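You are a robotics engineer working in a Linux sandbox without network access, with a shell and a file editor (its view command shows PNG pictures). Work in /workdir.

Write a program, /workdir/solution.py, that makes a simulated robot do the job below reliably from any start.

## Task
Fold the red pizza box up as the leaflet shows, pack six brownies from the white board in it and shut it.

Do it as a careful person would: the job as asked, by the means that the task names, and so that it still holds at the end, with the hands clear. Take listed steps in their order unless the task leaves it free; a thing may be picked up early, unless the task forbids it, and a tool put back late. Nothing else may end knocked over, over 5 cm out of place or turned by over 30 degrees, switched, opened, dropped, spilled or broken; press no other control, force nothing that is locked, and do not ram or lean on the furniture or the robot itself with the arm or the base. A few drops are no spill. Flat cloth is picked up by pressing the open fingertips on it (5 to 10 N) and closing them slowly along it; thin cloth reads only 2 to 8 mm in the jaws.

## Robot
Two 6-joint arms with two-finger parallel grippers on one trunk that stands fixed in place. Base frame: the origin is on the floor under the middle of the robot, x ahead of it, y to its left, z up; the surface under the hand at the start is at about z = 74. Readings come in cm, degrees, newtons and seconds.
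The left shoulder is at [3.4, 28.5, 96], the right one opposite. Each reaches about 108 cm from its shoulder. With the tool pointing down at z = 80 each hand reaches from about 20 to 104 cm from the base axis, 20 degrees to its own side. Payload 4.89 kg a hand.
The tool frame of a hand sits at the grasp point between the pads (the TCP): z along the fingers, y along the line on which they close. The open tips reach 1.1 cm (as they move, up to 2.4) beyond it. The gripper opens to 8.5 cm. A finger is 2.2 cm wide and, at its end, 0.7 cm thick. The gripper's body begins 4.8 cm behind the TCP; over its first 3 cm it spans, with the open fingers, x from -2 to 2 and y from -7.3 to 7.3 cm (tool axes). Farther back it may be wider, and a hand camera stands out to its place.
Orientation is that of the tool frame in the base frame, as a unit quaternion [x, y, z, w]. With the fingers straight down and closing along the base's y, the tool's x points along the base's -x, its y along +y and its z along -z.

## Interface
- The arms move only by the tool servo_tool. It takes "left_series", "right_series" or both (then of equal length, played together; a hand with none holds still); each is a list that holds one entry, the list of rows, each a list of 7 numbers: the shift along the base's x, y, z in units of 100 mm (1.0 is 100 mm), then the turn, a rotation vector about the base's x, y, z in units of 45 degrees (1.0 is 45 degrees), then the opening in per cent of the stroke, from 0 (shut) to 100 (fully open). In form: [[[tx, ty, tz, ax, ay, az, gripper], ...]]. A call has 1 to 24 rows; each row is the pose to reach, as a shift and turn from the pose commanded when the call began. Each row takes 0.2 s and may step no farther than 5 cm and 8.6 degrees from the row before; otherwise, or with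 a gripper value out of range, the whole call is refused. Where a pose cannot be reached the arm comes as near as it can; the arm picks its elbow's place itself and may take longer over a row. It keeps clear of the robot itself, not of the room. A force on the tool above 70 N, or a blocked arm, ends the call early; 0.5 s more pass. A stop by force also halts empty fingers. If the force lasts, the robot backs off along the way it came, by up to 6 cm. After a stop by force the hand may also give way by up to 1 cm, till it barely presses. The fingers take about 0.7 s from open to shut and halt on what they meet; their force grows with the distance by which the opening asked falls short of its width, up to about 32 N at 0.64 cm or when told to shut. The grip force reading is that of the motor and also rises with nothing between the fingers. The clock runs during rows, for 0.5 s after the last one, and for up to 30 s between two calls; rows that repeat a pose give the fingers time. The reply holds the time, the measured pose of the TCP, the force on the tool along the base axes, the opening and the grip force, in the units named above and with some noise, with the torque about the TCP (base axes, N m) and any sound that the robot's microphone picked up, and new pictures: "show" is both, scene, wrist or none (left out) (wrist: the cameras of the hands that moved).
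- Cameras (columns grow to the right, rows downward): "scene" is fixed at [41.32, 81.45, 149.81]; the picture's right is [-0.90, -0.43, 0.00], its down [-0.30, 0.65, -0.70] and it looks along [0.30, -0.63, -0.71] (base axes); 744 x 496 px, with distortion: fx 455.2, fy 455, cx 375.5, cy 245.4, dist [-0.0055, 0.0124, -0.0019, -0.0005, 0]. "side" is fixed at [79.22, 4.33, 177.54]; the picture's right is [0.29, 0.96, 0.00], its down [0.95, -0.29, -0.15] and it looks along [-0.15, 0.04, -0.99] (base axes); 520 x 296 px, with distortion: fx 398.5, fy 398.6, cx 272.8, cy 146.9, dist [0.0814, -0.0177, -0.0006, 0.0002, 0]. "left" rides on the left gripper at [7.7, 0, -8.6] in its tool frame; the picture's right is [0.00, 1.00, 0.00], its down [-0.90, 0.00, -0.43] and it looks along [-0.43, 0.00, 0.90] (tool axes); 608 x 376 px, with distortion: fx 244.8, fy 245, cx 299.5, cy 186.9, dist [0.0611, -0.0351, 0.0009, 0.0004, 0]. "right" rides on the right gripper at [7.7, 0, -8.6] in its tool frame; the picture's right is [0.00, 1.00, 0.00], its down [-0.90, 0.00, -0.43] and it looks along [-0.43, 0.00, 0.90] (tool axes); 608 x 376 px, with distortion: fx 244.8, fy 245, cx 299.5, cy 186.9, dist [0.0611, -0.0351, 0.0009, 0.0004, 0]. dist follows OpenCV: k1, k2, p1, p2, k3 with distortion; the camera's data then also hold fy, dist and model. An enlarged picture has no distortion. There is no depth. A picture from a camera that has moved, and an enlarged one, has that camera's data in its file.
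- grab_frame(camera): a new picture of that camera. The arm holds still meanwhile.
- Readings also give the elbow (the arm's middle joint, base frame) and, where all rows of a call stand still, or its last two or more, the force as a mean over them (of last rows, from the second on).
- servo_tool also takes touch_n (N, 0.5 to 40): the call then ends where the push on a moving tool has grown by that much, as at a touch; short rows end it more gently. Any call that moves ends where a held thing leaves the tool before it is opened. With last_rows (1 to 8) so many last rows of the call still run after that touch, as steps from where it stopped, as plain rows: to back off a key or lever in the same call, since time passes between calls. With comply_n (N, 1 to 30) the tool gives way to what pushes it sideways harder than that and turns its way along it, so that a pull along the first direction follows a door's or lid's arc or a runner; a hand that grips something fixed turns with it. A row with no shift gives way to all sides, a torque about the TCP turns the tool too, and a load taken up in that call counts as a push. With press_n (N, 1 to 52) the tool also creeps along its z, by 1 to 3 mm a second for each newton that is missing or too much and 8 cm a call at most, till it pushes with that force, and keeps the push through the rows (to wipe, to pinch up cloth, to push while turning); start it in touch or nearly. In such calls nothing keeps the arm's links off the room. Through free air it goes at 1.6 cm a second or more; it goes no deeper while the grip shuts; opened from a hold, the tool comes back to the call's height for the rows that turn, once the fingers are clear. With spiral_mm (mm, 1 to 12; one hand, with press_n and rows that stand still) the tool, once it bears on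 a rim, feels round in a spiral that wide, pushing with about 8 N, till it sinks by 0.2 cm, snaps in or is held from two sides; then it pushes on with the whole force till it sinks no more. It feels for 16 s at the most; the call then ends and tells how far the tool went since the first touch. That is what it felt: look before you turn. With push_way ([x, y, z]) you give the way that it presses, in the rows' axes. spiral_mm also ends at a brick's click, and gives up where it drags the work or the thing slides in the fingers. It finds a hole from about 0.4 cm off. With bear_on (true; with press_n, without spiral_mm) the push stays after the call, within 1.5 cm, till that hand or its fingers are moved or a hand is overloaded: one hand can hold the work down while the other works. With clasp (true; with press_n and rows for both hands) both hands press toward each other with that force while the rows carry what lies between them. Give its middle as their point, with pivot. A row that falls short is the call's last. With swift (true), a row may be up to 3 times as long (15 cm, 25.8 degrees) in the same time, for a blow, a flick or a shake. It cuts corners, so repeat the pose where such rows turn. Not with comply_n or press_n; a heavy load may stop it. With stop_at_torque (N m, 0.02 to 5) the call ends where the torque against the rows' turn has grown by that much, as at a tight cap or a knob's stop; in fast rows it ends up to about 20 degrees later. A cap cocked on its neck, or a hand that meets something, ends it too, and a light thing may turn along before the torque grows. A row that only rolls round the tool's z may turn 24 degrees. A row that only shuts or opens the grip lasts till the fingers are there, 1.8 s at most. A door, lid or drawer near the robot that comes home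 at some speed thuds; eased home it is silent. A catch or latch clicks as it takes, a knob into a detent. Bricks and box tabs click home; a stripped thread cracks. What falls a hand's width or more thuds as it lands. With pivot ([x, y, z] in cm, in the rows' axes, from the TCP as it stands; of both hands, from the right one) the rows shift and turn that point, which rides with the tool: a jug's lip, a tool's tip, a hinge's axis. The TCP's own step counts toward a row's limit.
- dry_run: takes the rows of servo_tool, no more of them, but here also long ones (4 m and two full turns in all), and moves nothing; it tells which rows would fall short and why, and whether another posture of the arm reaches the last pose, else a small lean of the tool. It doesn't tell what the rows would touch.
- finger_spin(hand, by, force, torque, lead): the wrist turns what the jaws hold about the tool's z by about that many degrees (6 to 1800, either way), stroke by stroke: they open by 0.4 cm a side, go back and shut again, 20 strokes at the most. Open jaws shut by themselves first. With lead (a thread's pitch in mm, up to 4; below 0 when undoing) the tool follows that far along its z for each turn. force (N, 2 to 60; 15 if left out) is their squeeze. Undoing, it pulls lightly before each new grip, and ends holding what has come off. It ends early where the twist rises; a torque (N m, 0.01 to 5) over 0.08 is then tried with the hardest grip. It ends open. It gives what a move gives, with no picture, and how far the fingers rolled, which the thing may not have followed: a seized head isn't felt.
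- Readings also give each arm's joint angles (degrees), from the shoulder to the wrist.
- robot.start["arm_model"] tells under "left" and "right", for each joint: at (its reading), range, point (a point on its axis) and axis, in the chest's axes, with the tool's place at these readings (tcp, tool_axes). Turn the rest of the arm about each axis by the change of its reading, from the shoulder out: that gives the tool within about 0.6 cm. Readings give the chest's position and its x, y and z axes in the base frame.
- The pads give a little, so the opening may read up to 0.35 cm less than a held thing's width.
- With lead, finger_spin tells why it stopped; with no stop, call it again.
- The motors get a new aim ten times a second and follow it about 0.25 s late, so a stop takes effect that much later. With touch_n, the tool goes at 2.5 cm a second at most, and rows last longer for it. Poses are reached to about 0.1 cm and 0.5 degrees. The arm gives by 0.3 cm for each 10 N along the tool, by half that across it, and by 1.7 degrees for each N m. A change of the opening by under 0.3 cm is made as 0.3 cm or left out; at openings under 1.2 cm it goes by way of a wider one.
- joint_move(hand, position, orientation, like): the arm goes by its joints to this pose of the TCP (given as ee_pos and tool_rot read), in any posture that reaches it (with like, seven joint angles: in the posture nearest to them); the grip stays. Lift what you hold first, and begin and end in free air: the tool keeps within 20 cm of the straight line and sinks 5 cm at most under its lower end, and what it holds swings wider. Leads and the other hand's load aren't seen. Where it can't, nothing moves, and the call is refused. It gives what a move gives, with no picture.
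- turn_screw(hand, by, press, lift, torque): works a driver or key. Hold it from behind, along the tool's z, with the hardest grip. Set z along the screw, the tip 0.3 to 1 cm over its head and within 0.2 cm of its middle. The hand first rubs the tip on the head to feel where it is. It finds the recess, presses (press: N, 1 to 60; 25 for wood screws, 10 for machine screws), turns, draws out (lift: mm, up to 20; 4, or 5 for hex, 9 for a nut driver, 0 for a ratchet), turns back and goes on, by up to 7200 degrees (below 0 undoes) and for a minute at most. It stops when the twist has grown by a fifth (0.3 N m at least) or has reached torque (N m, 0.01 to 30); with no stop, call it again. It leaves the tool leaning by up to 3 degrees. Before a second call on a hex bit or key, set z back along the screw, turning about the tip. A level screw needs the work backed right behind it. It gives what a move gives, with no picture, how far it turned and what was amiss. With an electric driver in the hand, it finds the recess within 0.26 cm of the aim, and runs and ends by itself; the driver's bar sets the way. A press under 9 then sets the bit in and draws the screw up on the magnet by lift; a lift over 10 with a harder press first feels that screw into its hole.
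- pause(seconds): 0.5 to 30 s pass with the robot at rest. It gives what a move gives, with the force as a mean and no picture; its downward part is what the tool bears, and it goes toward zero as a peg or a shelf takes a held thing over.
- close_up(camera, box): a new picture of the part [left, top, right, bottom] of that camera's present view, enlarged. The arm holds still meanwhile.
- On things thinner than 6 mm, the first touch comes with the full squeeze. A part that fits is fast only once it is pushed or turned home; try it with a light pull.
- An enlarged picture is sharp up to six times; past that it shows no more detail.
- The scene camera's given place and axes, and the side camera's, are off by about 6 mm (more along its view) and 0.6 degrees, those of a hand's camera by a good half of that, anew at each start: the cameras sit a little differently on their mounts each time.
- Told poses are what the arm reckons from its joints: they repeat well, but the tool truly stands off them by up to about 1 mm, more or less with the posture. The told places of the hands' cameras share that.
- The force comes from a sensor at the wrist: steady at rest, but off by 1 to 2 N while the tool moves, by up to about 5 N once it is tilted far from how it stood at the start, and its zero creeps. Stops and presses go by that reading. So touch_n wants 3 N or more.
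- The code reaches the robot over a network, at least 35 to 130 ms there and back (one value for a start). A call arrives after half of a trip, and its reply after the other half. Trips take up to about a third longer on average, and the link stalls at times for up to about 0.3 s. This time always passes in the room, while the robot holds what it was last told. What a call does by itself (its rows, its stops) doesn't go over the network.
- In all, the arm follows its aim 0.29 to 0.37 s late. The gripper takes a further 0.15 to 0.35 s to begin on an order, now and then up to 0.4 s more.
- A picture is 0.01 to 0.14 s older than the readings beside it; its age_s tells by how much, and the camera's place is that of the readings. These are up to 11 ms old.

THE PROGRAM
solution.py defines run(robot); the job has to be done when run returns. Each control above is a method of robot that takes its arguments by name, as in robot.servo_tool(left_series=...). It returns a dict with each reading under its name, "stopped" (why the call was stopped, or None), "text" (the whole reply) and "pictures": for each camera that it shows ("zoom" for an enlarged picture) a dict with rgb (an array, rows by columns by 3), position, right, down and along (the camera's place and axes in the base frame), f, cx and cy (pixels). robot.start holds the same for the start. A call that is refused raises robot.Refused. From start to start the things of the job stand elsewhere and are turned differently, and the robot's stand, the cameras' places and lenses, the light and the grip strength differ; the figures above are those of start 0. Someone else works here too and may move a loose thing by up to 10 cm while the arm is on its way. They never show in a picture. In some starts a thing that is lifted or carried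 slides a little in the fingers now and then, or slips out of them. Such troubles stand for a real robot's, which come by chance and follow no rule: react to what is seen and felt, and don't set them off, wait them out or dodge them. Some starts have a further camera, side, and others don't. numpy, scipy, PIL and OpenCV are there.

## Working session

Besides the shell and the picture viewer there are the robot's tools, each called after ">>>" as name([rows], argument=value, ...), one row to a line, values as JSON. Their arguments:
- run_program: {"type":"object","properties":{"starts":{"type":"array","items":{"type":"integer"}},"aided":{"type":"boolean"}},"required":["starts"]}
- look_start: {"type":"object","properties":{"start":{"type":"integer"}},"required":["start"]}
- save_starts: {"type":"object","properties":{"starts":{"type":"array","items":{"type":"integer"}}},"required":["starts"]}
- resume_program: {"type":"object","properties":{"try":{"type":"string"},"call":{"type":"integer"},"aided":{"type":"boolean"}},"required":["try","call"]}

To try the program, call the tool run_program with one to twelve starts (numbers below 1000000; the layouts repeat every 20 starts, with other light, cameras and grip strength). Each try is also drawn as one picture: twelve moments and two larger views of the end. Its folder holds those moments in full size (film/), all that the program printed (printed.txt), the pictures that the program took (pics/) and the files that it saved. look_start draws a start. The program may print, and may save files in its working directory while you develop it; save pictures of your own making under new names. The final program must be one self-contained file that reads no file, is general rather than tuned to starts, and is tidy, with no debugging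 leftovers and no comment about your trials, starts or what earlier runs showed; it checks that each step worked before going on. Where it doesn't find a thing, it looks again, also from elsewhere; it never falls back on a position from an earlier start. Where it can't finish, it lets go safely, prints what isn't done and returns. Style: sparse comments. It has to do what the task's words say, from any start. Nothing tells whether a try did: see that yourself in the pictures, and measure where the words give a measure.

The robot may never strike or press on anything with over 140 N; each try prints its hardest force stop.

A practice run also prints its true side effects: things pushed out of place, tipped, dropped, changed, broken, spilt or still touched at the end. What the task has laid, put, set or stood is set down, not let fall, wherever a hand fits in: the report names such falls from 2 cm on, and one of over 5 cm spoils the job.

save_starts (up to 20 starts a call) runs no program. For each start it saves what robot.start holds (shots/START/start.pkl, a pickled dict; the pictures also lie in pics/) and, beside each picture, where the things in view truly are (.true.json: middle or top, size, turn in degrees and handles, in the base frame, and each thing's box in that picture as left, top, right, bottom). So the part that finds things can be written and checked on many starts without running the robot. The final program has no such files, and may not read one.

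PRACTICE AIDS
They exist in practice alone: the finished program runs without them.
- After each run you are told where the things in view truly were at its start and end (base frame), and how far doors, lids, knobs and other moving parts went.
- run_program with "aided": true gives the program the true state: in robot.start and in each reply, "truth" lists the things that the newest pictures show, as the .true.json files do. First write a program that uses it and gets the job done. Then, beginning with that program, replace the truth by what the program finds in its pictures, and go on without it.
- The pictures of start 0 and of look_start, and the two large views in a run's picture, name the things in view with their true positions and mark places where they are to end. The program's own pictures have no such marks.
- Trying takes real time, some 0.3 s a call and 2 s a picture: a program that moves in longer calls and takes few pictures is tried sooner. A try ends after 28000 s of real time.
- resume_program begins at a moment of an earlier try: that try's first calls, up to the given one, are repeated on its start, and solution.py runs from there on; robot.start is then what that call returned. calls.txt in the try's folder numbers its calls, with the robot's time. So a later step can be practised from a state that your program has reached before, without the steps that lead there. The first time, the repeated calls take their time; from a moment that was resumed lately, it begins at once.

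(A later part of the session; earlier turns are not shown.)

```bash
cd /workdir && cat src/fold.py
```

```text
SHOULDER = {'left': np.array([6, 42, 96]), 'right': np.array([6, -42, 96])}
SIDES = {-1: 'near', 1: 'far'}
LEAN = 15
FINGER = np.array([(0, 0), (0, 0.65), (0.42, 0.65), (0.67, 1.1), (0.67, 3.7)])  # its back: out and up from the tip
LATCHED = {'front': 89.5, 'top': 92.5, 'inner': 87.0, 'near wall': 89.5, 'far wall': 89.5,
           'near front ear': 90.0, 'far front ear': 90.0}
SHUT = {'back': 90.0, 'lid': 91.0, 'near wing': 88.0, 'far wing': 88.0}
SLOTS = [(u, v, CARD) for v in (4.3, -2.6) for u in (5.4, -5.4, 0.0)]
GATE = 0.0, -14.5  # where a brownie waits before it crosses the front wall
SQUEEZES, WIDE, GRIP_HEIGHT = (4.15, 4.05), 6.2, 0.5

Spot = namedtuple('Spot', 'hand u v height yaw')  # where a hand looks from, in the box's frame
OVER_BACK, OVER_FRONT = Spot('left', 0, 16, 22, -90), Spot('right', 0, -14, 18, 0)
OVER_LID, OVER_FLAP = Spot('left', 0, 31, 22, -90), Spot('left', 0, 32, 20, 0)
OVER_FLOOR, OVER_TOP = Spot('right', -2, -8, 18, 0), Spot('left', -2, 8, 24, 0)


def finger_on_flap(angle, length, radius, lean):
    """Where the tip's leading edge is (outward and up from the crease) when the finger backs a flap."""
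    along, normal = np.array([cosd(angle), sind(angle)]), np.array([sind(angle), -cosd(angle)])
    shape = np.concatenate([np.linspace(a, b, 12) for a, b in zip(FINGER, FINGER[1:])])
    shape = shape[:, :1] * [-cosd(lean), sind(lean)] + shape[:, 1:] * [sind(lean), cosd(lean)]
    if angle > 150 + lean:
        shape = shape[:1]
    near = shape[radius + shape @ along <= length]
    tip = radius * along + (CARD / 2 - (near @ normal).min()) * normal
    return tip + max(0, 0.15 - tip[1]) * np.array([sind(lean) / cosd(lean), 1])


def most_lean(tip, toward, lean):
    """The lean, up to the wished one, at which the left wrist still keeps clear of its own arm."""
    while lean > -8 and np.hypot(*(tip + 29.5 * sind(lean) * toward - SHOULDER['left'])[:2]) < 27.4:
        lean -= 1
    return lean


class Job:
    def __init__(self, robot):
        self.robot, self.arms = robot, Arms(robot)
        self.mounts = {hand: np.zeros(6) for hand in HANDS}
        self.box, self.angles, self.fixed = None, dict.fromkeys(CREASES, 0.0), {}
        self.edge = self.board = self.board_reach = self.holder = None
        self.overviews, self.vacated, self.filled = [], [], set()

    # Looking

    def view(self, hand):
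        return View(hand, self.robot.grab_frame(camera=hand)['pictures'][hand], self.mounts[hand])

    def locate(self, view, *creases, share=0.45):
        """Updates the box's place and folds from a picture, these creases afresh; tells whether it could."""
        unknown = [name for crease in creases for name in family(crease)]
        springy = [name for name in CREASES if (self.angles[name] or name in creases) and name not in self.fixed]
        matches = []
        for box in (self.box, search(view, self.box, self.angles, 13, range(-36, 37, 4))):
            if matches and box.apart(matches[0].box) < 1.5:
                break
            angles = self.angles
            if creases:
                rough = fit([view], box, angles, [name for name in springy if name not in unknown], ignored=unknown)
                box, angles = rough.box, dict(rough.angles)
                for crease in creases:
                    angles[crease] = scan(view, box, angles, crease)
            matches.append(fit([view], box, angles, springy, spans=(5, 3, 2) if creases else (14, 7, 3.5, 2)))
        best = max(matches, key=lambda match: match.agreeing)
        self.compare(view, best, creases)
        if best.agreeing < max(40, share * best.expected) or best.doubt > 0.5:
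            return False
        self.box = best.box
        self.angles = {name: angle if angle > 3 else 0.0 for name, angle in best.angles.items()}
        return True

    def stance(self, spot):
        closing = turn(Z, self.box.yaw + spot.yaw).apply(Y)
        return pose(self.box.at(spot.u, spot.v, spot.height), upright(closing), STROKE)

    def look(self, spot, *creases):
        """Finds the box from this spot, or else from others near it."""
        away = 1 if spot.hand == 'left' else -1
        for du, dv, up in ((0, 0, 0), (-3, 4, 5), (3, 1, 9), (-6, 7, 12)):
            place = spot._replace(u=spot.u + du, v=spot.v + away * dv, height=spot.height + up)
            self.approach(spot.hand, self.stance(place))
            view = self.view(spot.hand)
            if self.locate(view, *creases):
                return view
        raise Failed('the box is not to be seen')

    def note_board(self, found):
        """Keeps the middle of the board and how far it reaches toward the box, going by its brownies."""
        found = [brownie for brownie in found if self.box.local(brownie.foot)[1] < -END_V]
        if len(found) >= 5:
            self.board = np.mean([brownie.foot for brownie in found], 0)
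            self.board_reach = max(b.foot[1] + 4.5 * (abs(cosd(b.yaw)) + abs(sind(b.yaw))) for b in found)

    def sight(self, view, near, reach, swing):
        """Finds the flat box with a camera whose place on its mount is not known yet; tells whether it could."""
        rough = fit([view], search(view, near, self.angles, reach, range(-swing, swing + 1, 4)), self.angles)
        match = fit([view], rough.box, self.angles, hands=[view.hand], spans=(10, 5, 3, 2))
        self.compare(view, match, ())
        if match.agreeing < max(80, 0.55 * match.expected):
            return False
        self.box = match.box
        return True

    def survey(self):
        """Finds the blank and the board from high up."""
        arms, level = self.arms, TABLE + 34
        arms.together({hand: arms.shifted(hand, max(0, level - arms.aim[hand][0][2]) * Z) for hand in HANDS})
        for dx, dy in ((0, 0), (10, -6), (-6, 8), (14, 8), (4, -14)):
            arms.together({hand: (np.array([44 + dx, y + dy, level]), upright(Y), STROKE)
                           for hand, y in zip(HANDS, (28, -18))})
            left, right = map(self.view, HANDS)
            if self.sight(left, Frame(left.eye[0] + 20, left.eye[1], 0, TABLE), 27, 60):
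                self.note_board(brownies(right, right.eye + 20 * X, 32, [TABLE + BOARD]))
                note('survey', self.board, self.board_reach)
                if self.board is not None:
                    self.overviews = [left, right]
                    return
        raise Failed('the flat box or the brownies are not to be seen')

    def calibrate(self):
        """Learns how the cameras sit on their mounts, and where the table ends, from three pairs of pictures."""
        pairs = [(Spot('left', -2, 14, 31, 0), Spot('right', -2, -26, 30, 0)),
                 (Spot('left', -2, 18, 25, -30), Spot('right', -2, -17, 23, 15)),
                 (Spot('left', -2, 22, 24, -80), Spot('right', -2, -14, 22, 80))]
        views = []
        for spots in pairs * 3:
            self.arms.together({spot.hand: self.stance(spot._replace(yaw=spot.yaw - self.box.yaw)) for spot in spots})
            before, pair = self.box, [self.view(hand) for hand in HANDS]
            if not self.sight(pair[0], before, 13, 36):
                continue
            views = pair + (views if self.box.apart(before) < 1.6 else [])
            if len(views) >= 6:
                match = fit(views, self.box, self.angles, hands=HANDS, spans=(10, 5, 3, 2, 2))
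                self.compare(pair[0], match, ())
                for view in self.overviews:
                    view.remount(match.mounts[view.hand])
                self.edge = table_edge(views + self.overviews)
                note('edge', self.edge)
                if match.agreeing > 0.72 * match.expected and self.edge:
                    self.box, self.mounts = match.box, match.mounts
                    return
                views = pair
        raise Failed('the two cameras do not agree about the box and the table')

    # Holding and shifting the box

    def approach(self, hand, target, height=7):
        """Goes to a pose with the fingertips at least this high above the table on the way."""
        (p, q, opening), level = self.arms.aim[hand], TABLE + height + 2.4
        poses = [(np.append(p[:2], level), q, opening)] if p[2] < level - 0.5 else []
        if target[0][2] < level:
            poses.append((np.append(target[0][:2], level), *target[1:]))
        away = np.linalg.norm(target[0] - p) > 0.8 or (target[1] * q.inv()).magnitude() > 0.05
        if poses or away or opening != target[2]:
            self.arms.move(hand, *poses, target)

    def close_in(self, go, spot):
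        """Brings a hand near the loose box, and again if the box was moved meanwhile."""
        for _ in range(4):
            before = self.box
            go()
            self.look(spot)
            if self.box.apart(before) < 1.2:
                return
        raise Failed('the box does not stay in its place')

    def bear(self):
        """Lowers the holding hand onto the card and leaves it pressing there."""
        arms, (hand, newtons) = self.arms, self.holder
        if not arms.move(hand, arms.shifted(hand, -1.8 * Z), step=0.45, touch_n=5):
            raise Failed('no card under the holding hand')
        # pressing down, the arm stretches away from its shoulder; drawing it in a little undoes that
        stretch = (arms.aim[hand][0] - SHOULDER[hand]) * [1, 1, 0]
        stretch *= 0.012 * newtons / np.linalg.norm(stretch)
        rows = [arms.shifted(hand, -stretch * share) for share in (0.3, 0.6, 1, 1, 1, 1)]
        arms.play({hand: rows}, press_n=newtons, bear_on=True, push_way=[0, 0, -1])
        self.log('bear', hand)

    def hold(self, hand, v, newtons, lean, spot):
        """Pins the card to the table at a point of its middle line, while the other hand watches."""
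        def above(height):
            away = self.box.v * (1 if hand == 'left' else -1)
            return pose(self.box.at(0, v, height + 0.9 * sind(lean)), upright(np.cross(away, Z), away, lean), 3.0)

        self.close_in(lambda: self.approach(hand, above(6.5)), spot)
        self.arms.move(hand, above(6.5), above(1.2))
        self.holder = hand, newtons
        self.bear()
        self.look(spot)

    def lift_off(self, hand, height=7):
        """Lets go of any card and rises."""
        arms = self.arms
        if self.holder and self.holder[0] == hand:
            self.holder = None
        if arms.aim[hand][2] < 0.1 < arms.opening(hand):
            arms.grip(hand, 3.5)
        if arms.tip(hand)[2] < TABLE + height:
            arms.move(hand, arms.shifted(hand, (TABLE + height - arms.tip(hand)[2]) * Z), step=3)

    def drag(self, hand, goal):
        """Slides the box, which this hand holds by a wall, to another place."""
        arms, box = self.arms, self.box
        (p, q), swing = arms.measured(hand), turn(Z, goal.yaw - box.yaw)
        arms.move(hand, (p, q, 0.0), (goal.origin + swing.apply(p - box.origin), swing * q, 0.0), step=1.5)
        self.box = goal
        self.lift_off(hand)

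    def shift_box(self, hand, goal, spot):
        """Takes the near wall in the left hand, or the front wall in the right, till the box stands at the goal."""
        for _ in range(3):
            box = self.box
            if box.apart(goal) < 1.8:
                return
            if hand == 'left':
                lean = min(most_lean(place.at(-SIDE_U - 0.5, 4), -place.u, 10) for place in (box, goal))
                grip, q = box.at(-SIDE_U - 2.4 * sind(lean), 4, 2.4), upright(box.u, -box.u, lean)
            else:
                grip, q = box.at(0, -END_V + 0.3, 2.4), upright(box.v)
            self.approach(hand, pose(grip, q, 4.5))
            self.arms.move(hand, *[pose(grip, q, opening) for opening in (3, 1.5, 0, 0)])
            self.arms.grip(hand, 0)
            self.log('wall held', hand)
            if self.holder:
                self.lift_off(self.holder[0], 8)
            self.drag(hand, goal)
            self.look(spot)
        if self.box.apart(goal) > 4:
            raise Failed('the box cannot be slid to a free place')

    # Folding

    def fold(self, crease, enough, spot, work):
        """Works on a crease till the camera sees it folded far enough."""
        for attempt in range(6):
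            try:
                if self.holder and self.arms.force(self.holder[0])[2] < 0.6 * self.holder[1]:
                    self.arms.move(self.holder[0], self.arms.shifted(self.holder[0], Z))
                    self.bear()
                work(attempt)
            except Failed as trouble:
                print(f'{crease}: {trouble}')
                self.lift_off(spot.hand)
            self.look(spot, crease)
            if self.angles[crease] >= enough:
                return
        raise Failed(f'the crease "{crease}" would not fold')

    def lift_edge(self, hand, hinge, out, closing, length, push, lean):
        """Pushes on a flat flap's cut edge and carries it up by friction. Returns where the hinge is felt to be."""
        arms, side, angle, overhang = self.arms, -PAD * np.sign(closing @ out), 32, min(-5, lean)

        def finger(outward, up):
            return pose(hinge + outward * out + up * Z, upright(closing, out, overhang), side=side)

        self.approach(hand, finger(-1.6, 0.8))
        if not arms.move(hand, finger(-1.6, -0.5), step=0.25, touch_n=3):
            raise Failed('no card under the finger')
        # only a finger that rubs on the table catches the thin edge
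        low, beside = arms.tip(hand, side)[2] - hinge[2] - CARD - 0.1, length + 0.9
        self.log('card', hand)
        arms.move(hand, finger(-1.6, 2.2), *[finger(beside, up) for up in (2.2, 0.8, low + 0.3, low)])
        for eased in (0, 0.06, 0.1):
            if not arms.move(hand, finger(length - 0.2, low + eased), step=0.28, touch_n=30):
                break
            note('JAM', eased)
        self.log('table', hand)
        press = dict(press_n=push, push_way=[float(c) for c in -out])
        for _ in range(3):
            arms.play({hand: [arms.aim[hand]] * 4}, **press)
            self.log('edge', hand)
            if arms.force(hand) @ out > 0.8 * push or (arms.tip(hand, side) - hinge) @ out < length - 1.2:
                break
        if arms.force(hand) @ out < 0.6 * push:
            raise Failed('no edge to push on')
        start = arms.tip(hand, side) + arms.aim[hand][0] - arms.measured(hand)[0]
        rows = [pose(start + length * sind(a) * Z - out * length * (1 - cosd(a)),
                     upright(closing, out, np.interp(a, [0, 10, angle], [overhang, min(0, lean), lean])), side=side)
                for a in (1, 2.5, 4.5, 7, 10, 13, 16, 20, 24, 28, angle)]
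        arms.play({hand: rows}, **press)
        self.log('risen', hand)
        tip = arms.tip(hand, side)
        height = min(tip[2] - hinge[2] + CARD / 2 * cosd(angle), length)
        felt = (tip - hinge) @ out - np.sqrt(length ** 2 - height ** 2)
        note('felt', felt, lean)
        if abs(felt) > 2.0 or arms.force(hand) @ out < 0.3 * push:
< truncated lines 289-639 >
...       self.snap('cradled', self.lid_point(90, 120, 8))
        arms.move('right', self.on_wing(112, 4), self.on_wing(112, 1.9))
        arms.together(*[wings(112, offset) for offset in (1.4, 0.9, 0.4, -0.1, -0.5, -0.8)])
        self.log('squeezed', 'left')
        self.log('squeezed', 'right')
        self.snap('squeezed', self.lid_point(90, 120, 8))
        arms.together(*[wings(angle, -0.8) for angle in range(116, 157, 4)])
        self.log('carried', 'left')
        self.log('carried', 'right')
        self.snap('carried', self.lid_point(90, 120, 8))
        arms.together(wings(156, 0.5), wings(156, 1.9))
        arms.move('right', self.on_wing(156, 4, 12.7), aside(-15, -12, 12), aside(-10, -24, 18))
        arms.move('left', corner(150, 2.3, 0, 12.7), corner(150, 7, 0, 13), behind(150, 13.5))
        self.snap('over', self.lid_point(90, 120, 8))
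        arms.move('left', *[behind(angle, 13.5) for angle in (156, 160, 163, 166, 169, 172, 176, 180)], touch_n=15)
        self.log('lid down', 'left')
        arms.press('left', 12, 6)
        self.log('pressed', 'left')
        self.snap('pressed', self.lid_point(90, 120, 8))
        arms.wait(3)
        home = arms.tip('left')[2] < TABLE + WALL + 0.5
        arms.move('left', arms.shifted('left', 3 * Z), step=0.75)
        return home

    def shut_lid(self):
        for _ in range(3):
            before, home = dict(self.angles), self.lower_lid()
            self.angles.update(SHUT)
            self.approach('left', self.stance(OVER_TOP), 22)
            self.arms.wait(3)
            if home and self.locate(self.view('left'), share=0.7) and self.angles['back'] + self.angles['lid'] > 177:
                return
            self.angles = before
            self.look(OVER_FLOOR, 'back', 'lid')
        raise Failed('the lid does not stay shut')

    # Packing

    def is_packed(self, brownie):
        u, v, _ = self.box.local(brownie.foot)
        return abs(u) < SIDE_U - 1 and abs(v) < END_V - 1

    def find_packed(self):
        view = self.look(OVER_FLOOR)
        seen = brownies(view, self.box.origin, 11, [TABLE + CARD], [self.box.at(*slot) for slot in self.filled])
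        return list(filter(self.is_packed, seen + overturned(view, self.box.origin, 11, seen)))

    def find_waiting(self, count):
        """The brownies outside the box, of which there should be this many; the nearest first."""
        gate, waiting = self.box.at(*GATE), []
        for dx, dy in ((1, 0), (-7, 8), (9, -8), (-7, -8), (9, 8)) if count > 0 else ():
            self.approach('right', pose(self.board + [dx, dy, 20], upright(Y), STROKE))
            view = self.view('right')
            seen = brownies(view, view.eye + 8 * X, 28)
            waiting = [b for b in seen if not self.is_packed(b)]
            if len(waiting) < count:
                waiting += [b for b in overturned(view, (self.board + gate) / 2, 18, seen)
                            if not self.is_packed(b) and min(distance(b.foot, p) for p in (self.board, gate)) < 12]
            note('waiting', [(round(float(b.score), 2), b.face, self.box.local(b.foot).round(1).tolist()) for b in waiting])
            if waiting:
                break
        return sorted(waiting, key=lambda b: distance(b.foot, gate))

    def gripping(self, brownie, others):
        """The hand's turn, its slide along the brownie and its opening that leave most room for the fingers."""
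        def hand(angle):
            return upright(turn(Z, self.box.yaw + angle).apply(Y))

        def worth(way):
            angle, slide, opening = way
            fingers = brownie.foot + hand(angle).apply([
                (x - slide, side * y, 0)
                for x in (-1.1, 0, 1.1) for side in (-1, 1) for y in np.linspace(2.5, opening / 2 + 1.35, 4)])
            u, v, _ = np.abs(self.box.local(fingers)).T
            gaps = [np.minimum(9.4 - u, 9.2 - v) if self.is_packed(brownie) else np.maximum(u - 9.9, v - 10.3)]
            gaps += [np.abs(turn(Z, -b.yaw).apply(fingers - b.foot)[:, :2]).max(1) - BROWNIE / 2 for b in others]
            return min(np.min(gaps), 0.35) - 0.2 * abs(slide) - 0.2 * (WIDE - opening) - abs(angle) / 1000

        period, turns = {'top': (90, [0, -90, 90]), 'side': (180, [0]), 'bottom': (90, [0, 90])}[brownie.face]
        angles = (brownie.yaw - self.box.yaw + 45) % period - 45 + np.array(turns)
        angle, slide, opening = max(itertools.product(angles, (0, -0.5, 0.5, -1, 1), (WIDE, 5.4)), key=worth)
        return hand(angle), slide, opening

    def hover(self, brownie, others):
        """Brings the open hand over a brownie, and after it if it is moved. Returns it and the slide along it."""
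        for _ in range(5):
            q, _, _ = self.gripping(brownie, others)
            # with the camera right above it, no wall hides it and its level does not matter
            self.approach('right', pose(np.append(brownie.foot[:2], TABLE + 12) - q.apply([6, 0, 0]), q, WIDE))
            view = self.view('right')
            near = brownies(view, brownie.foot, 13)
            near += overturned(view, brownie.foot, 7, near) if brownie.face != 'top' else []
            near = [b for b in near if all(distance(b.foot, other.foot) > 2.5 for other in others)]
            if not near:
                break
            before, brownie = brownie, min(near, key=lambda b: distance(b.foot, brownie.foot))
            note('over', brownie.score, brownie.face, brownie.foot, brownie.foot - before.foot, brownie.yaw)
            if distance(brownie.foot, before.foot) > (2 if brownie.face == 'top' else 1):
                continue
            q, slide, opening = self.gripping(brownie, others)
            self.arms.move('right', pose(np.append(brownie.foot[:2], TABLE + 7) - q.apply([slide, 0, 0]), q, opening))
            seen = self.nuts_below(self.view('right'), TABLE + BOARD / 2)
            note('hover', slide, opening, [np.round(n, 2) for n in seen if abs(n[1]) < 2])
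            if brownie.face != 'top' or any(abs(x - slide) < 1.2 and abs(y) < 0.5 for x, y in seen):
                return brownie, slide
        raise Failed('the brownie is gone')

    def nuts_below(self, view, level):
        """Where the nuts of brownies at this level appear from the right fingertips: toward the camera, and across."""
        (_, q), tip = self.arms.measured('right'), self.arms.tip('right')
        points = [view.on_level(nut, level + BROWNIE_HEIGHT) for nut in nuts(view, tip, 5.5, level)]
        return [q.inv().apply(point - tip)[:2] for point in points]

    def nut_in_hand(self, view, slide):
        """How far toward the camera the nut between the fingers appears; it does so the more, the lower it hangs."""
        seen = self.nuts_below(view, self.arms.tip('right')[2] - GRIP_HEIGHT)
        note('nut', [np.round(n, 2) for n in seen if abs(n[1]) < 2])
        return max((x - slide for x, y in seen if abs(y) < 0.8 and -1.5 < x - slide < 3.4), default=np.inf)

    def squeeze(self, around):
        """Closes on a brownie just hard enough to hold it; `around` gives the hand's pose for an opening."""
        for opening in SQUEEZES:
            self.arms.move('right', around(5.0))
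            self.arms.play({'right': [around(opening)] * 4})
            self.log('brownie', 'right')
            if self.arms.opening('right') < 4.27:
                break
        return opening

    def pick(self):
        """Feels for what the brownie under the hand stands on, and grips it just above that. Returns that point."""
        arms = self.arms
        (_, q, wide), tip = arms.aim['right'], arms.tip('right')
        arms.move('right', pose(np.append(tip[:2], TABLE - 0.4), q, wide), step=0.5, touch_n=3)
        self.log('ground', 'right')
        ground = np.append(tip[:2], arms.tip('right')[2])
        if ground[2] > TABLE + BOARD + 0.6:
            raise Failed('no room for the fingers')
        arms.move('right', pose(ground + 0.3 * Z, q, wide))
        self.squeeze(lambda opening: pose(ground + GRIP_HEIGHT * Z, q, opening))
        return ground

    def carry(self, brownie, slide, place):
        """Takes the gripped brownie just clear of the front wall and sets it down at a point of the box's frame."""
        arms, squeeze, start = self.arms, self.arms.aim['right'][2], self.box.local(brownie.foot)[:2]
        seated, sag = min(self.nut_in_hand(self.view('right'), slide), 0.2), 0.0

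        def bring(u, v, height=5.8, step=2.5, **options):
            """Goes on after a slide in the fingers, higher by as much."""
            nonlocal sag
            for _ in range(4):
                q, slid = upright(self.box.v if brownie.face == 'top' else -self.box.u), False
                goal = pose(self.box.at(u, v, height + GRIP_HEIGHT + sag) - q.apply([slide, 0, 0]), q, squeeze)
                rise = goal[0][2] - arms.aim['right'][0][2]
                lift = [arms.shifted('right', up * Z) for up in (min(1, rise), rise) if rise > 0.2]
                try:
                    arms.move('right', *lift, goal, step=step, **options)
                except Slipped:
                    note('slid', arms.reading['time'], self.box.local(arms.tip('right')))
                    slid = True
                view = self.view('right')
                lower = self.nut_in_hand(view, slide) - seated if brownie.face == 'top' else 0
                if lower > 1.3:
                    break
                sag = max(0, 1.25 * lower)
                if not slid:
                    return view
            arms.carrying = lower <= 1.3
            raise Failed('it slipped from the fingers')

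        arms.carrying = True
        bring(*start if self.is_packed(brownie) or brownie.face != 'top' else GATE)
        for _ in range(3):
            before = self.box
            if not self.locate(bring(*place[:2])) or self.box.apart(before) < 1.2:
                break
        bring(*place[:2], place[2] + 0.05, 0.5, touch_n=3)
        self.log('set', 'right')
        if arms.tip('right')[2] > TABLE + place[2] + GRIP_HEIGHT + sag + 1.2:
            raise Failed('something is in the way')
        arms.carrying = False
        arms.grip('right', 5.6)
        arms.move('right', arms.shifted('right', 6.5 * Z), step=3)

    def roll_over(self, place, height):
        """Turns the brownie at this place on the board, its middle this high, by a quarter toward the box."""
        def leaning(lean, up, opening, back=0.0):
            q = upright(-self.box.u, self.box.v, lean)
            return pose(self.box.at(*place) + up * Z + q.apply([0, 0, 0.6 - back]), q, opening)

        arms, low = self.arms, 3.95 - height
        arms.move('right', leaning(-28, height, WIDE, 6), leaning(-28, height, WIDE), step=1.5)
        self.snap('before', self.box.at(*place))
        squeeze = self.squeeze(lambda opening: leaning(-28, height, opening))
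        arms.move('right', leaning(-28, 3.3, squeeze), leaning(50, 3.3, squeeze), leaning(50, low, squeeze), step=0.5)
        self.log('rolled', 'right')
        self.snap('rolled', self.box.at(*place))
        arms.grip('right', WIDE)
        arms.move('right', leaning(50, low, WIDE, 6), leaning(0, 10, WIDE), step=2.5)

    def pack(self):
        def blocks(brownie, slot):
            half = BROWNIE / 2 * (abs(cosd(brownie.yaw - self.box.yaw)) + abs(sind(brownie.yaw - self.box.yaw)))
            return (np.abs(self.box.local(brownie.foot) - slot)[:2] < half + np.array([2.3, 3.4])).all()

        def seat(brownie):
            slots = [slot for slot in SLOTS if blocks(brownie, slot)]
            if brownie.face == 'top' and len(slots) == 1 and distance(brownie.foot, self.box.at(*slots[0])) < 1.5:
                return slots[0]

        def others(brownie):
            return [b for b in packed + waiting if b is not brownie]

        def places(brownie, others):
            """Where it can go: to a free slot, or else, to be turned nut up, to a free place on the board."""
            if brownie.face == 'top':
                return [slot for slot in SLOTS if not any(blocks(other, slot) for other in others)]
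            return [self.box.local(point) for point in self.vacated
                    if self.box.local(point)[1] < -20.5 and all(distance(point, other.foot) > 6 for other in others)]

        for _ in range(24):
            packed = self.find_packed()
            self.filled &= set(map(seat, packed))
            if len(self.filled) == len(SLOTS):
                return
            waiting = self.find_waiting(len(SLOTS) - len(packed))
            # one that fell into the box is taken up again and set down properly
            loose = [b for b in packed + waiting if seat(b) not in self.filled and places(b, others(b))]
            if not loose:
                break
            try:
                brownie, slide = self.hover(loose[0], others(loose[0]))
                for place in places(brownie, others(loose[0]))[:1]:
                    self.vacated.append(self.pick())
                    self.carry(brownie, slide, place)
                    if brownie.face == 'top':
                        self.filled.add(place)
                    else:
                        self.roll_over(place, BROWNIE / 2 if brownie.face == 'side' else 1.45)
            except Failed as trouble:
                print(f'brownie: {trouble}')
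                self.unhand()
        raise Failed(f'only {len(self.filled)} brownies are in their places')

    def unhand(self):
        """Opens the right hand, having set down in front of the box what is still in it."""
        arms = self.arms
        (_, q, opening), carrying, arms.carrying = arms.aim['right'], arms.carrying, False
        if carrying:
            self.lift_off('right')
            arms.move('right', pose(self.box.at(*GATE, 7), q, opening), step=2.5)
            arms.move('right', pose(self.box.at(*GATE, GRIP_HEIGHT), q, opening), step=0.4, touch_n=3)
        if opening in SQUEEZES:
            arms.grip('right', 5.6)
        self.lift_off('right')

    def stand_back(self):
        self.unhand()
        for hand in HANDS:
            self.lift_off(hand, 18)


def run(robot):
    job = Job(robot)
    stages = [('finding the box', job.survey), ('measuring it', job.calibrate), ('side walls', job.fold_walls),
              ('ears', job.fold_ears), ('front wall', job.raise_front), ('inner wall and tabs', job.latch_front),
              ('wings and flap of the lid', job.fold_lid_flaps), ('back wall', job.raise_lid),
              ('packing six brownies', job.pack), ('shutting the lid', job.shut_lid)]
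    try:
        while stages:
            stages[0][1]()
            stages.pop(0)
        print('The box is folded, packed with six brownies and shut.')
    except (Failed, robot.Refused) as trouble:
        print(f"Stopped: {trouble}. Not done: {', '.join(name for name, _ in stages)}.")
    try:
        job.stand_back()
    except (Failed, robot.Refused) as trouble:
        print(f'The hands could not be drawn clear: {trouble}')
```

```bash
cd /workdir && sed -n 285,470p src/fold.py
```

```text
        height = min(tip[2] - hinge[2] + CARD / 2 * cosd(angle), length)
        felt = (tip - hinge) @ out - np.sqrt(length ** 2 - height ** 2)
        note('felt', felt, lean)
        if abs(felt) > 2.0 or arms.force(hand) @ out < 0.3 * push:
            raise Failed('the edge slipped off the finger')
        return hinge + felt * out

    def crease(self, hand, hinge, out, closing, length, push, lean):
        """Carries a flat flap upright by its edge and lets it spring half way back. Returns the felt hinge."""
        hinge = self.lift_edge(hand, hinge, out, closing, length, push, lean)

        def on_edge(a, extra):
            r = length + extra
            point = hinge + (r * cosd(a) + CARD / 2 * sind(a) - 0.4) * out + (r * sind(a) - CARD / 2 * cosd(a)) * Z
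            return pose(point, upright(closing, out, lean), side=-PAD * np.sign(closing @ out))

        self.arms.move(hand, *[on_edge(a, -0.25) for a in (42, 52, 62, 72, 82, 82)],
                       on_edge(68, 0.6), on_edge(45, 1.3), on_edge(35, 2.0))
        return hinge

    def draw_out(self, end):
        """Where a flap ends right at the table's edge, the finger catches on that: slides the box a little past it."""
        arms, hand, inside = self.arms, self.holder[0], end[0] - self.edge
        note('inside', inside)
        if -0.5 < inside < 1.2:
            arms.move(hand, arms.shifted(hand, -(inside + 1.1) * X), step=0.3, press_n=20, push_way=[0, 0, -1])
            self.log('drawn', hand)

    def fold_flap(self, crease, hinge, out, closing, length, push, peak, seconds):
        """Bends a flap well past its mark with the back of a left finger, since it springs back."""
        arms, side = self.arms, -PAD * np.sign(closing @ out)
        lean = most_lean(hinge + (length + 0.9 + PAD) * out, out, LEAN)

        def finger(outward, up, lean):
            return pose(hinge + outward * out + up * Z, upright(closing, out, lean), side=side)

        if self.angles[crease] < 22:
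            try:
                hinge = self.crease('left', hinge, out, closing, length, push, lean)
            except Failed:
                self.lift_off('left')
                self.draw_out(hinge + length * out)
                raise
        else:
            self.approach('left', finger(length + 0.9, 7, lean))
        angles = np.linspace(44, peak, int(peak / 10))
        leans = np.interp(angles, [50, 100, 135, 170], [lean, min(LEAN, lean + 8), min(LEAN, lean + 8), 2])
        arms.move('left', finger(length + 0.9, 0.65, lean), step=2)
        arms.move('left', *[finger(*finger_on_flap(a, length, length - 1.2, lean), lean)
                            for a, lean in zip(angles, leans)], step=1.0)
        self.log('peak', 'left')
        arms.wait(seconds)
        arms.move('left', arms.shifted('left', (6.5 - arms.tip('left')[2] + hinge[2]) * Z), step=1.0)

    def fold_wall(self, sign):
        def work(_):
            box = self.box
            self.fold_flap(name, box.at(sign * SIDE_U, 1.0, CARD / 2), sign * box.u, box.u, WALL, 18, 133, 5)

        name = f'{SIDES[sign]} wall'
        self.fold(name, 66, OVER_BACK._replace(u=6 * sign), work)

    def bare_lid(self):
        """Combs off the lid whatever hangs over it, so that it is not dragged along."""
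        for _ in range(3):
            view = self.look(OVER_LID._replace(u=5))
            box, points = self.box, hidden(view, self.box, self.angles)
            note('hidden', len(points))
            if len(points) < 8:
                return
            middle = points.mean(0)
            way, across = max((box.u, box.v), (-box.u, box.v), (box.v, box.u),
                              key=lambda ways: (middle - box.at(0, 26)) @ ways[0])
            first, last = np.sort((points - middle) @ way)[[0, -1]]
            for offset in (-3.75, -1.25, 1.25, 3.75):
                start, *stroke = [pose(middle + offset * across + along * way + up * Z, upright(across))
                                  for along, up in ((first - 3.3, 0.18), (last + 3, 0.18), (first - 2, 1.2))]
                self.approach('left', start, 2)
                self.arms.move('left', *stroke, step=0.8)
                self.log('combed', 'left')

    def work_place(self, gap):
        """Square to the table and near its edge, but not too near the robot, there is room for a hand on every side."""
        return Frame(max(self.edge + 12.4, 46.5), self.board_reach + gap, 0, TABLE)

    def fold_walls(self):
        self.hold('right', -3.5, 42, 30, OVER_BACK)
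        self.bare_lid()
        self.fold_wall(-1)
        self.shift_box('left', self.work_place(25.2), OVER_BACK)
        if not self.holder:
            self.hold('right', -3.5, 42, 30, OVER_BACK)
        self.fold_wall(1)

    def fold_ear(self, su, sv, spot, peak, seconds, enough):
        """Sweeps the shut fingertips round the crease of the ear at this corner."""
        def work(attempt):
            box, path = self.box, []
            lean = most_lean(box.at(su * 13.8, sv * 12.5), -box.u, 0)
            q = turn(box.v, -lean) * self.stance(spot)[1]
            for a in (-28, *np.linspace(0, peak + 4 * attempt, 11)):
                u = SIDE_U + np.interp(a, [0, 60], [1.0, 0.4]) - 3.8 * sind(a) + 1.45 * cosd(a)
                v = EAR_V + 3.8 * cosd(a) + 1.45 * sind(a)
                path.append(pose(box.at(su * u, sv * v, 2.4), q))
            self.approach(spot.hand, path[0])
            self.arms.move(spot.hand, *path[1:], *path[-1:] * (5 * seconds))
            self.log('ear', spot.hand)
            self.arms.move(spot.hand, path[-3], (path[-3][0] + 4.6 * Z, *path[-3][1:]))

        self.fold(f"{SIDES[su]} {'back' if sv > 0 else 'front'} ear", enough, spot, work)

    def fold_ears(self):
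        for su in (1, -1):
            self.fold_ear(su, 1, OVER_BACK, 168, 3, 87)
        self.lift_off('right')
        self.approach('right', self.stance(OVER_FRONT))
        self.hold('left', 6.5, 36, 20, OVER_FRONT)
        for su in (1, -1):
            self.fold_ear(su, -1, OVER_FRONT, 140, 2, 64)

    def curl_inner_wall(self, _):
        box, length = self.box, 5.1
        self.crease('right', box.at(0, -TOP_V - 0.3, CARD / 2), -box.v, box.v, length, 18, LEAN)
        self.angles['top'] = 6.0

    def lift_front_wall(self, _):
        """Pinches the curled inner wall and swings the front wall up by it."""
        arms, box, out = self.arms, self.box, -self.box.v
        hinge = box.at(0, -END_V, CARD / 2)

        def outer_finger(outward, up, opening):
            return pose(hinge + outward * out + up * Z, upright(box.v, out, LEAN), opening, -opening / 2)

        def pinching(wall, opening=0.0):
            inner = 75 + 0.28 * wall
            x, z = np.array([WALL, 0.65, 2.2]) @ [(cosd(a), sind(a)) for a in (wall, (wall + inner) / 2, inner)]
            return pose(hinge + x * out + (z - 0.3 * sind(wall)) * Z, upright(box.v, out, 90 - inner), opening)

        self.approach('right', outer_finger(10.8, 1.2, 6.0), 9)
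        arms.move('right', outer_finger(8.5, 1.4, 6.0), outer_finger(7.2, 1.8, 4.5), outer_finger(6.5, 2.2, 2.5),
                  pinching(0, 1.0), pinching(0))
        arms.grip('right', 0)
        self.log('pinched', 'right')
        arms.move('right', *map(pinching, np.linspace(0, 92, 13)))
        self.log('front up', 'right')
        p, q, opening = pinching(92, 3.0)
        arms.move('right', *[(p, q, opening)] * 3, (p + 4 * Z, q, opening))

    def raise_front(self):
        self.fold('inner', 18, OVER_FRONT, self.curl_inner_wall)
        self.fold('front', 32, OVER_FRONT, self.lift_front_wall)

    def roll_inner_wall(self):
        """Rolls the inner wall over the ears, from hand to hand, and presses its tabs into the floor."""
        arms, box, out = self.arms, self.box, -self.box.v
        hinge = box.at(0, -END_V, CARD / 2)
        q = {'right': upright(-box.u, out, 30), 'left': upright(box.u, out, -30)}

        def finger(hand, u, outward, up):
            return pose(hinge + u * box.u + outward * out + up * Z, q[hand])

        def rolling(hand, a, radius, gap=0.0, eased=0.85):
            normal, width = np.array([cosd(a), sind(a)]), np.array([cosd(30), sind(30) * (1 if hand == 'left' else -1)])
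            knee = np.array([eased - 0.65 * sind(a / 2), np.sqrt(WALL ** 2 - eased ** 2) + 0.65 * cosd(a / 2)])
            clear = CARD / 2 + gap + 1.1 * abs(width @ normal)
            point = knee + radius * np.array([-sind(a), cosd(a)]) + clear * normal
            return finger(hand, 5 if hand == 'left' else -3.5, *point)

        def astride(opening, outward, up=2.4):
            return pose(hinge - 5 * box.u + outward * out + up * Z, upright(box.v, -box.u, 12), opening, -opening / 2)

        def rolled(angles):
            return [rolling('left', a, np.interp(a, [90, 150], [4.0, 2.9])) for a in angles]

        slopes = np.cumsum([self.angles[name] for name in ('front', 'top', 'inner')])
        reach, height = np.array([WALL, 0.65, INNER]) @ np.column_stack([cosd(slopes), sind(slopes)])
        if slopes[2] < 115:
            sweep = np.linspace((reach + 1.4, min(7.2, height - 1.3)), (-1, 7.2), 7)
            path = [finger('right', -3.5, *point) for point in (sweep[0] + [1.6, 0], *sweep)]
            path += [rolling('right', a, 3.5, eased=eased) for a, eased in ((50, 0), (60, 0.3), (70, 1.0), (80, 1.5))]
            handover = 90
        else:  # curled over already, so it has to be rolled farther to hold the front wall up
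            sweep = np.linspace((slopes[2] - 90, WALL * cosd(slopes[0]) + 0.6), (115, 1.2), 10)
            path = [rolling('right', a, 3.5, gap, eased) for gap, (a, eased) in zip([2] + [0] * 10, (sweep[0], *sweep))]
            handover = 125
        self.approach('right', path[0], 10.5)
```

```bash
cd /workdir && sed -n 470,645p src/fold.py
```

```text
        self.approach('right', path[0], 10.5)
        arms.move('right', *path[1:])
        self.log('roll', 'right')
        self.lift_off('left', 4)
        self.approach('left', rolling('left', 90, 4.0, 2.5), 7.5)
        arms.move('left', *rolled(range(90, handover + 1, 7)))
        self.log('taken', 'left')
        self.snap('taken', hinge)
        arms.move('right', arms.shifted('right', (hinge[2] + 8.3 - arms.tip('right')[2]) * Z),
                  finger('right', -6, -1, 9), astride(8, 2.0, 8.5), astride(8, 1.8), astride(8, 0.8))
        arms.move('left', *rolled(np.linspace(handover + 10, 150, 7)))
        self.log('roll', 'left')
        self.snap('roll', hinge)
        # sinking while it closes, the inner finger rolls the wall on instead of jamming it
        closing = [astride(opening, 0.3, np.interp(opening, [1, 2.5, 3.6, 4.7, 5.2, 8], [2, 2.2, 2.8, 3.5, 3.5, 2.4]))
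                   for opening in np.linspace(7, 1, 14)]
        arms.move('right', *closing, *[(*astride(1, 0.2, 2)[:2], 0.0)] * 3)
        self.log('pinched', 'right')
        p, leaning, _ = pose(hinge + 5.6 * box.u - 0.5 * out + 6.4 * Z, turn(box.v, 6) * upright(box.u, out, -15))
        arms.move('left', finger('left', 6, -5, 5), finger('left', 6, -4.5, 8),
                  (p + 1.5 * Z, leaning, 0.0), (p, leaning, 0.0))
        self.log('pinched', 'right')
        self.snap('pinched', hinge)
        arms.clicks = 0
        arms.press('right', 25, 6, bear_on=True)
        self.log('bearing', 'right')
        if not 0.6 < arms.opening('right') < 1.8:
            raise Failed('the two walls did not come together')
        arms.move('left', arms.shifted('left', -1.8 * Z), step=0.45, touch_n=5)
        for _ in range(4):
            clicked = arms.clicks >= 2  # they click a little short of home
            arms.press('left', 52, 10)
            self.log('pressed', 'left')
            if clicked:
                break
        arms.press('left', 45, 4)
        arms.move('left', arms.shifted('left', 4 * Z), finger('left', 3, -12, 10))

    def latch_front(self):
        for _ in range(5):
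            try:
                self.roll_inner_wall()
            except Failed as trouble:
                print(f'inner wall: {trouble}')
            if self.arms.clicks:
                self.fixed = LATCHED
                self.angles.update(LATCHED)
                return
            for hand in HANDS:
                self.lift_off(hand, 11)
            self.angles.update(top=12.0, inner=55.0)
            self.approach('right', self.stance(OVER_FRONT))
            self.look(OVER_FRONT, 'front', 'inner')
            self.hold('left', 6.5, 30, 20, OVER_FRONT)
        raise Failed('the tabs did not click home')

    def fold_wing(self, sign):
        """Leaves the wing splayed, so that it wedges the lid shut."""
        def work(_):
            box = self.box
            self.fold_flap(name, box.at(sign * WING_U, 24, CARD / 2), sign * box.u, box.u, WING, 20, 110, 0.5)

        name = f'{SIDES[sign]} wing'
        self.fold(name, 45, OVER_LID._replace(u=8 * sign, v=29, height=20), work)

    def fold_lid_flaps(self):
        def work(attempt):
            hinge = self.box.at(0, LID_V + LID_LENGTH, CARD / 2)
            self.fold_flap('flap', hinge, self.box.v, self.box.v, FLAP, 20, 178 + 2 * attempt, 5)

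        goal = self.work_place(15.8)
        self.drag('right', goal)
        self.approach('left', self.stance(OVER_LID), 12)
        self.look(OVER_FLOOR)
        self.shift_box('right', goal, OVER_FLOOR)
        self.hold('right', 18, 45, 30, OVER_LID)
        for sign in SIDES:
            self.fold_wing(sign)
        self.fold('flap', 95, OVER_FLAP, work)

    # The lid

    def lid_point(self, wall, lid, radius=LID_LENGTH):
        """A point of the lid's middle line, with the back wall and the lid at these angles to the table."""
        return self.box.at(0, END_V + WALL * cosd(wall) + radius * cosd(lid),
                           CARD / 2 + WALL * sind(wall) + radius * sind(lid))

    def outside(self, angle):
        return sind(angle) * self.box.v - cosd(angle) * Z

    def behind_lid(self, angle, radius=None):
        """The left fingertips against the lid's outer face, when it stands at this angle to the table."""
        q = upright(-self.box.u, self.box.v, np.interp(angle, [40, 170], [50, 8]))
        point = self.lid_point(min(angle, 90), angle, radius or np.interp(angle, [20, 85], [16.5, 11]))
        return pose(point + CARD / 2 * self.outside(angle) - q.apply([1.1, 0, 0]), q)

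    def beyond_lid(self, angle, height):
        p, q, opening = self.behind_lid(angle)
        return p + 7 * self.box.v + height * Z, q, opening

    def lift_lid(self):
        """Lifts the lid by its flap, so that it stays up far enough for a finger to get under it."""
        arms, box = self.arms, self.box

        def on_flap(a, opening=0.0, depth=1.3):
            lid = a + min(a / 4, 4)
            along = cosd(lid + 100) * box.v + sind(lid + 100) * Z
            return pose(self.lid_point(a, lid) + depth * along, upright(box.v, -box.v, lid + 10), opening)

        self.approach('left', on_flap(0, 4.0, 5.5), 6)
        arms.move('left', on_flap(0, 4.0), on_flap(0, 2.5), on_flap(0, 1.0), on_flap(0))
        arms.grip('left', 0)
        arms.move('left', *map(on_flap, np.linspace(0, 55, 10)[1:]), *[on_flap(55)] * 15)
        self.log('lid lifted', 'left')
        held = arms.opening('left') > 0.12
        arms.move('left', *map(on_flap, np.linspace(49, 22, 5)), *[on_flap(22, 3.0)] * 4, on_flap(22, 3.0, 7))
        return held

    def raise_lid(self):
        arms, behind, beyond = self.arms, self.behind_lid, self.beyond_lid
        for _ in range(3):
            if self.angles['back'] < 12:
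                self.lift_off('right')
                self.hold('right', -3, 22, 35, OVER_FLAP)
                if not self.lift_lid():
                    self.look(OVER_FLAP._replace(height=26), 'back')
                    continue
            arms.move('left', beyond(6, 17), beyond(6, 1), *map(behind, np.linspace(6, 122, 17)))
            self.log('lid up', 'left')
            arms.wait(6)
            arms.move('left', *map(behind, np.linspace(110, 40, 8)), beyond(40, 3), beyond(25, 22))
            self.lift_off('right')
            self.angles.update(back=39.0, lid=12.0)
            self.look(OVER_FLOOR, 'back')
            if self.angles['back'] >= 28:
                return
        raise Failed('the back wall would not come up')

    def on_wing(self, angle, offset, radius=12.0):
        """A corner of the shut right fingers beside the near wing, `offset` out from its crease."""
        box = self.box
        q = upright(cosd(20) * box.v - sind(20) * box.u, -0.6 * box.u - 0.8 * box.v, 35)
        point = self.lid_point(90, angle, radius) - (WING_U + offset) * box.u - 2.2 * self.outside(angle)
        return pose(point - q.apply([-1.1, -PAD, 0]), q)

    def at_corner(self, angle, inset, twist=29, radius=12.0):
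        """One left finger behind the lid, `inset` from its far edge; the twist brings the other to the far wing."""
        box, opening = self.box, 4.8
        q = turn(cosd(angle) * box.v + sind(angle) * Z, -twist) * self.behind_lid(angle)[1]
        point = self.lid_point(90, angle, radius) + (WING_U - inset) * box.u + CARD / 2 * self.outside(angle)
        return pose(point - q.apply([1.1, 0, 0]), q, opening, opening / 2)

    def lower_lid(self):
        """Tips the lid forward, squeezes both wings in between the walls and presses it; tells whether it went home."""
        arms, behind, corner = self.arms, self.behind_lid, self.at_corner

        def wings(angle, offset):
            radius = np.interp(angle, [115, 140], [12, 12.7])
            return {'left': corner(angle, 4.2 - offset, radius=radius), 'right': self.on_wing(angle, offset, radius)}

        def aside(u, v, height):
            return pose(self.box.at(u, v, height), self.on_wing(112, 0)[1])

        low = min(25, max(6, self.angles['back'] - 12))
        self.close_in(lambda: arms.move('left', self.beyond_lid(low, 17), self.beyond_lid(low, 1)), OVER_FLOOR)
        arms.move('right', aside(-17, -4, 16))
        arms.move('left', *map(behind, np.linspace(low, 100, 14)), behind(106, 12))
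        self.log('lid up', 'left')
        arms.move('left', corner(108, 7, 0), corner(110, 2.3, 0), corner(112, 2.3), step=2.5)
        self.snap('cradled', self.lid_point(90, 120, 8))
        arms.move('right', self.on_wing(112, 4), self.on_wing(112, 1.9))
        arms.together(*[wings(112, offset) for offset in (1.4, 0.9, 0.4, -0.1, -0.5, -0.8)])
        self.log('squeezed', 'left')
        self.log('squeezed', 'right')
        self.snap('squeezed', self.lid_point(90, 120, 8))
        arms.together(*[wings(angle, -0.8) for angle in range(116, 157, 4)])
```

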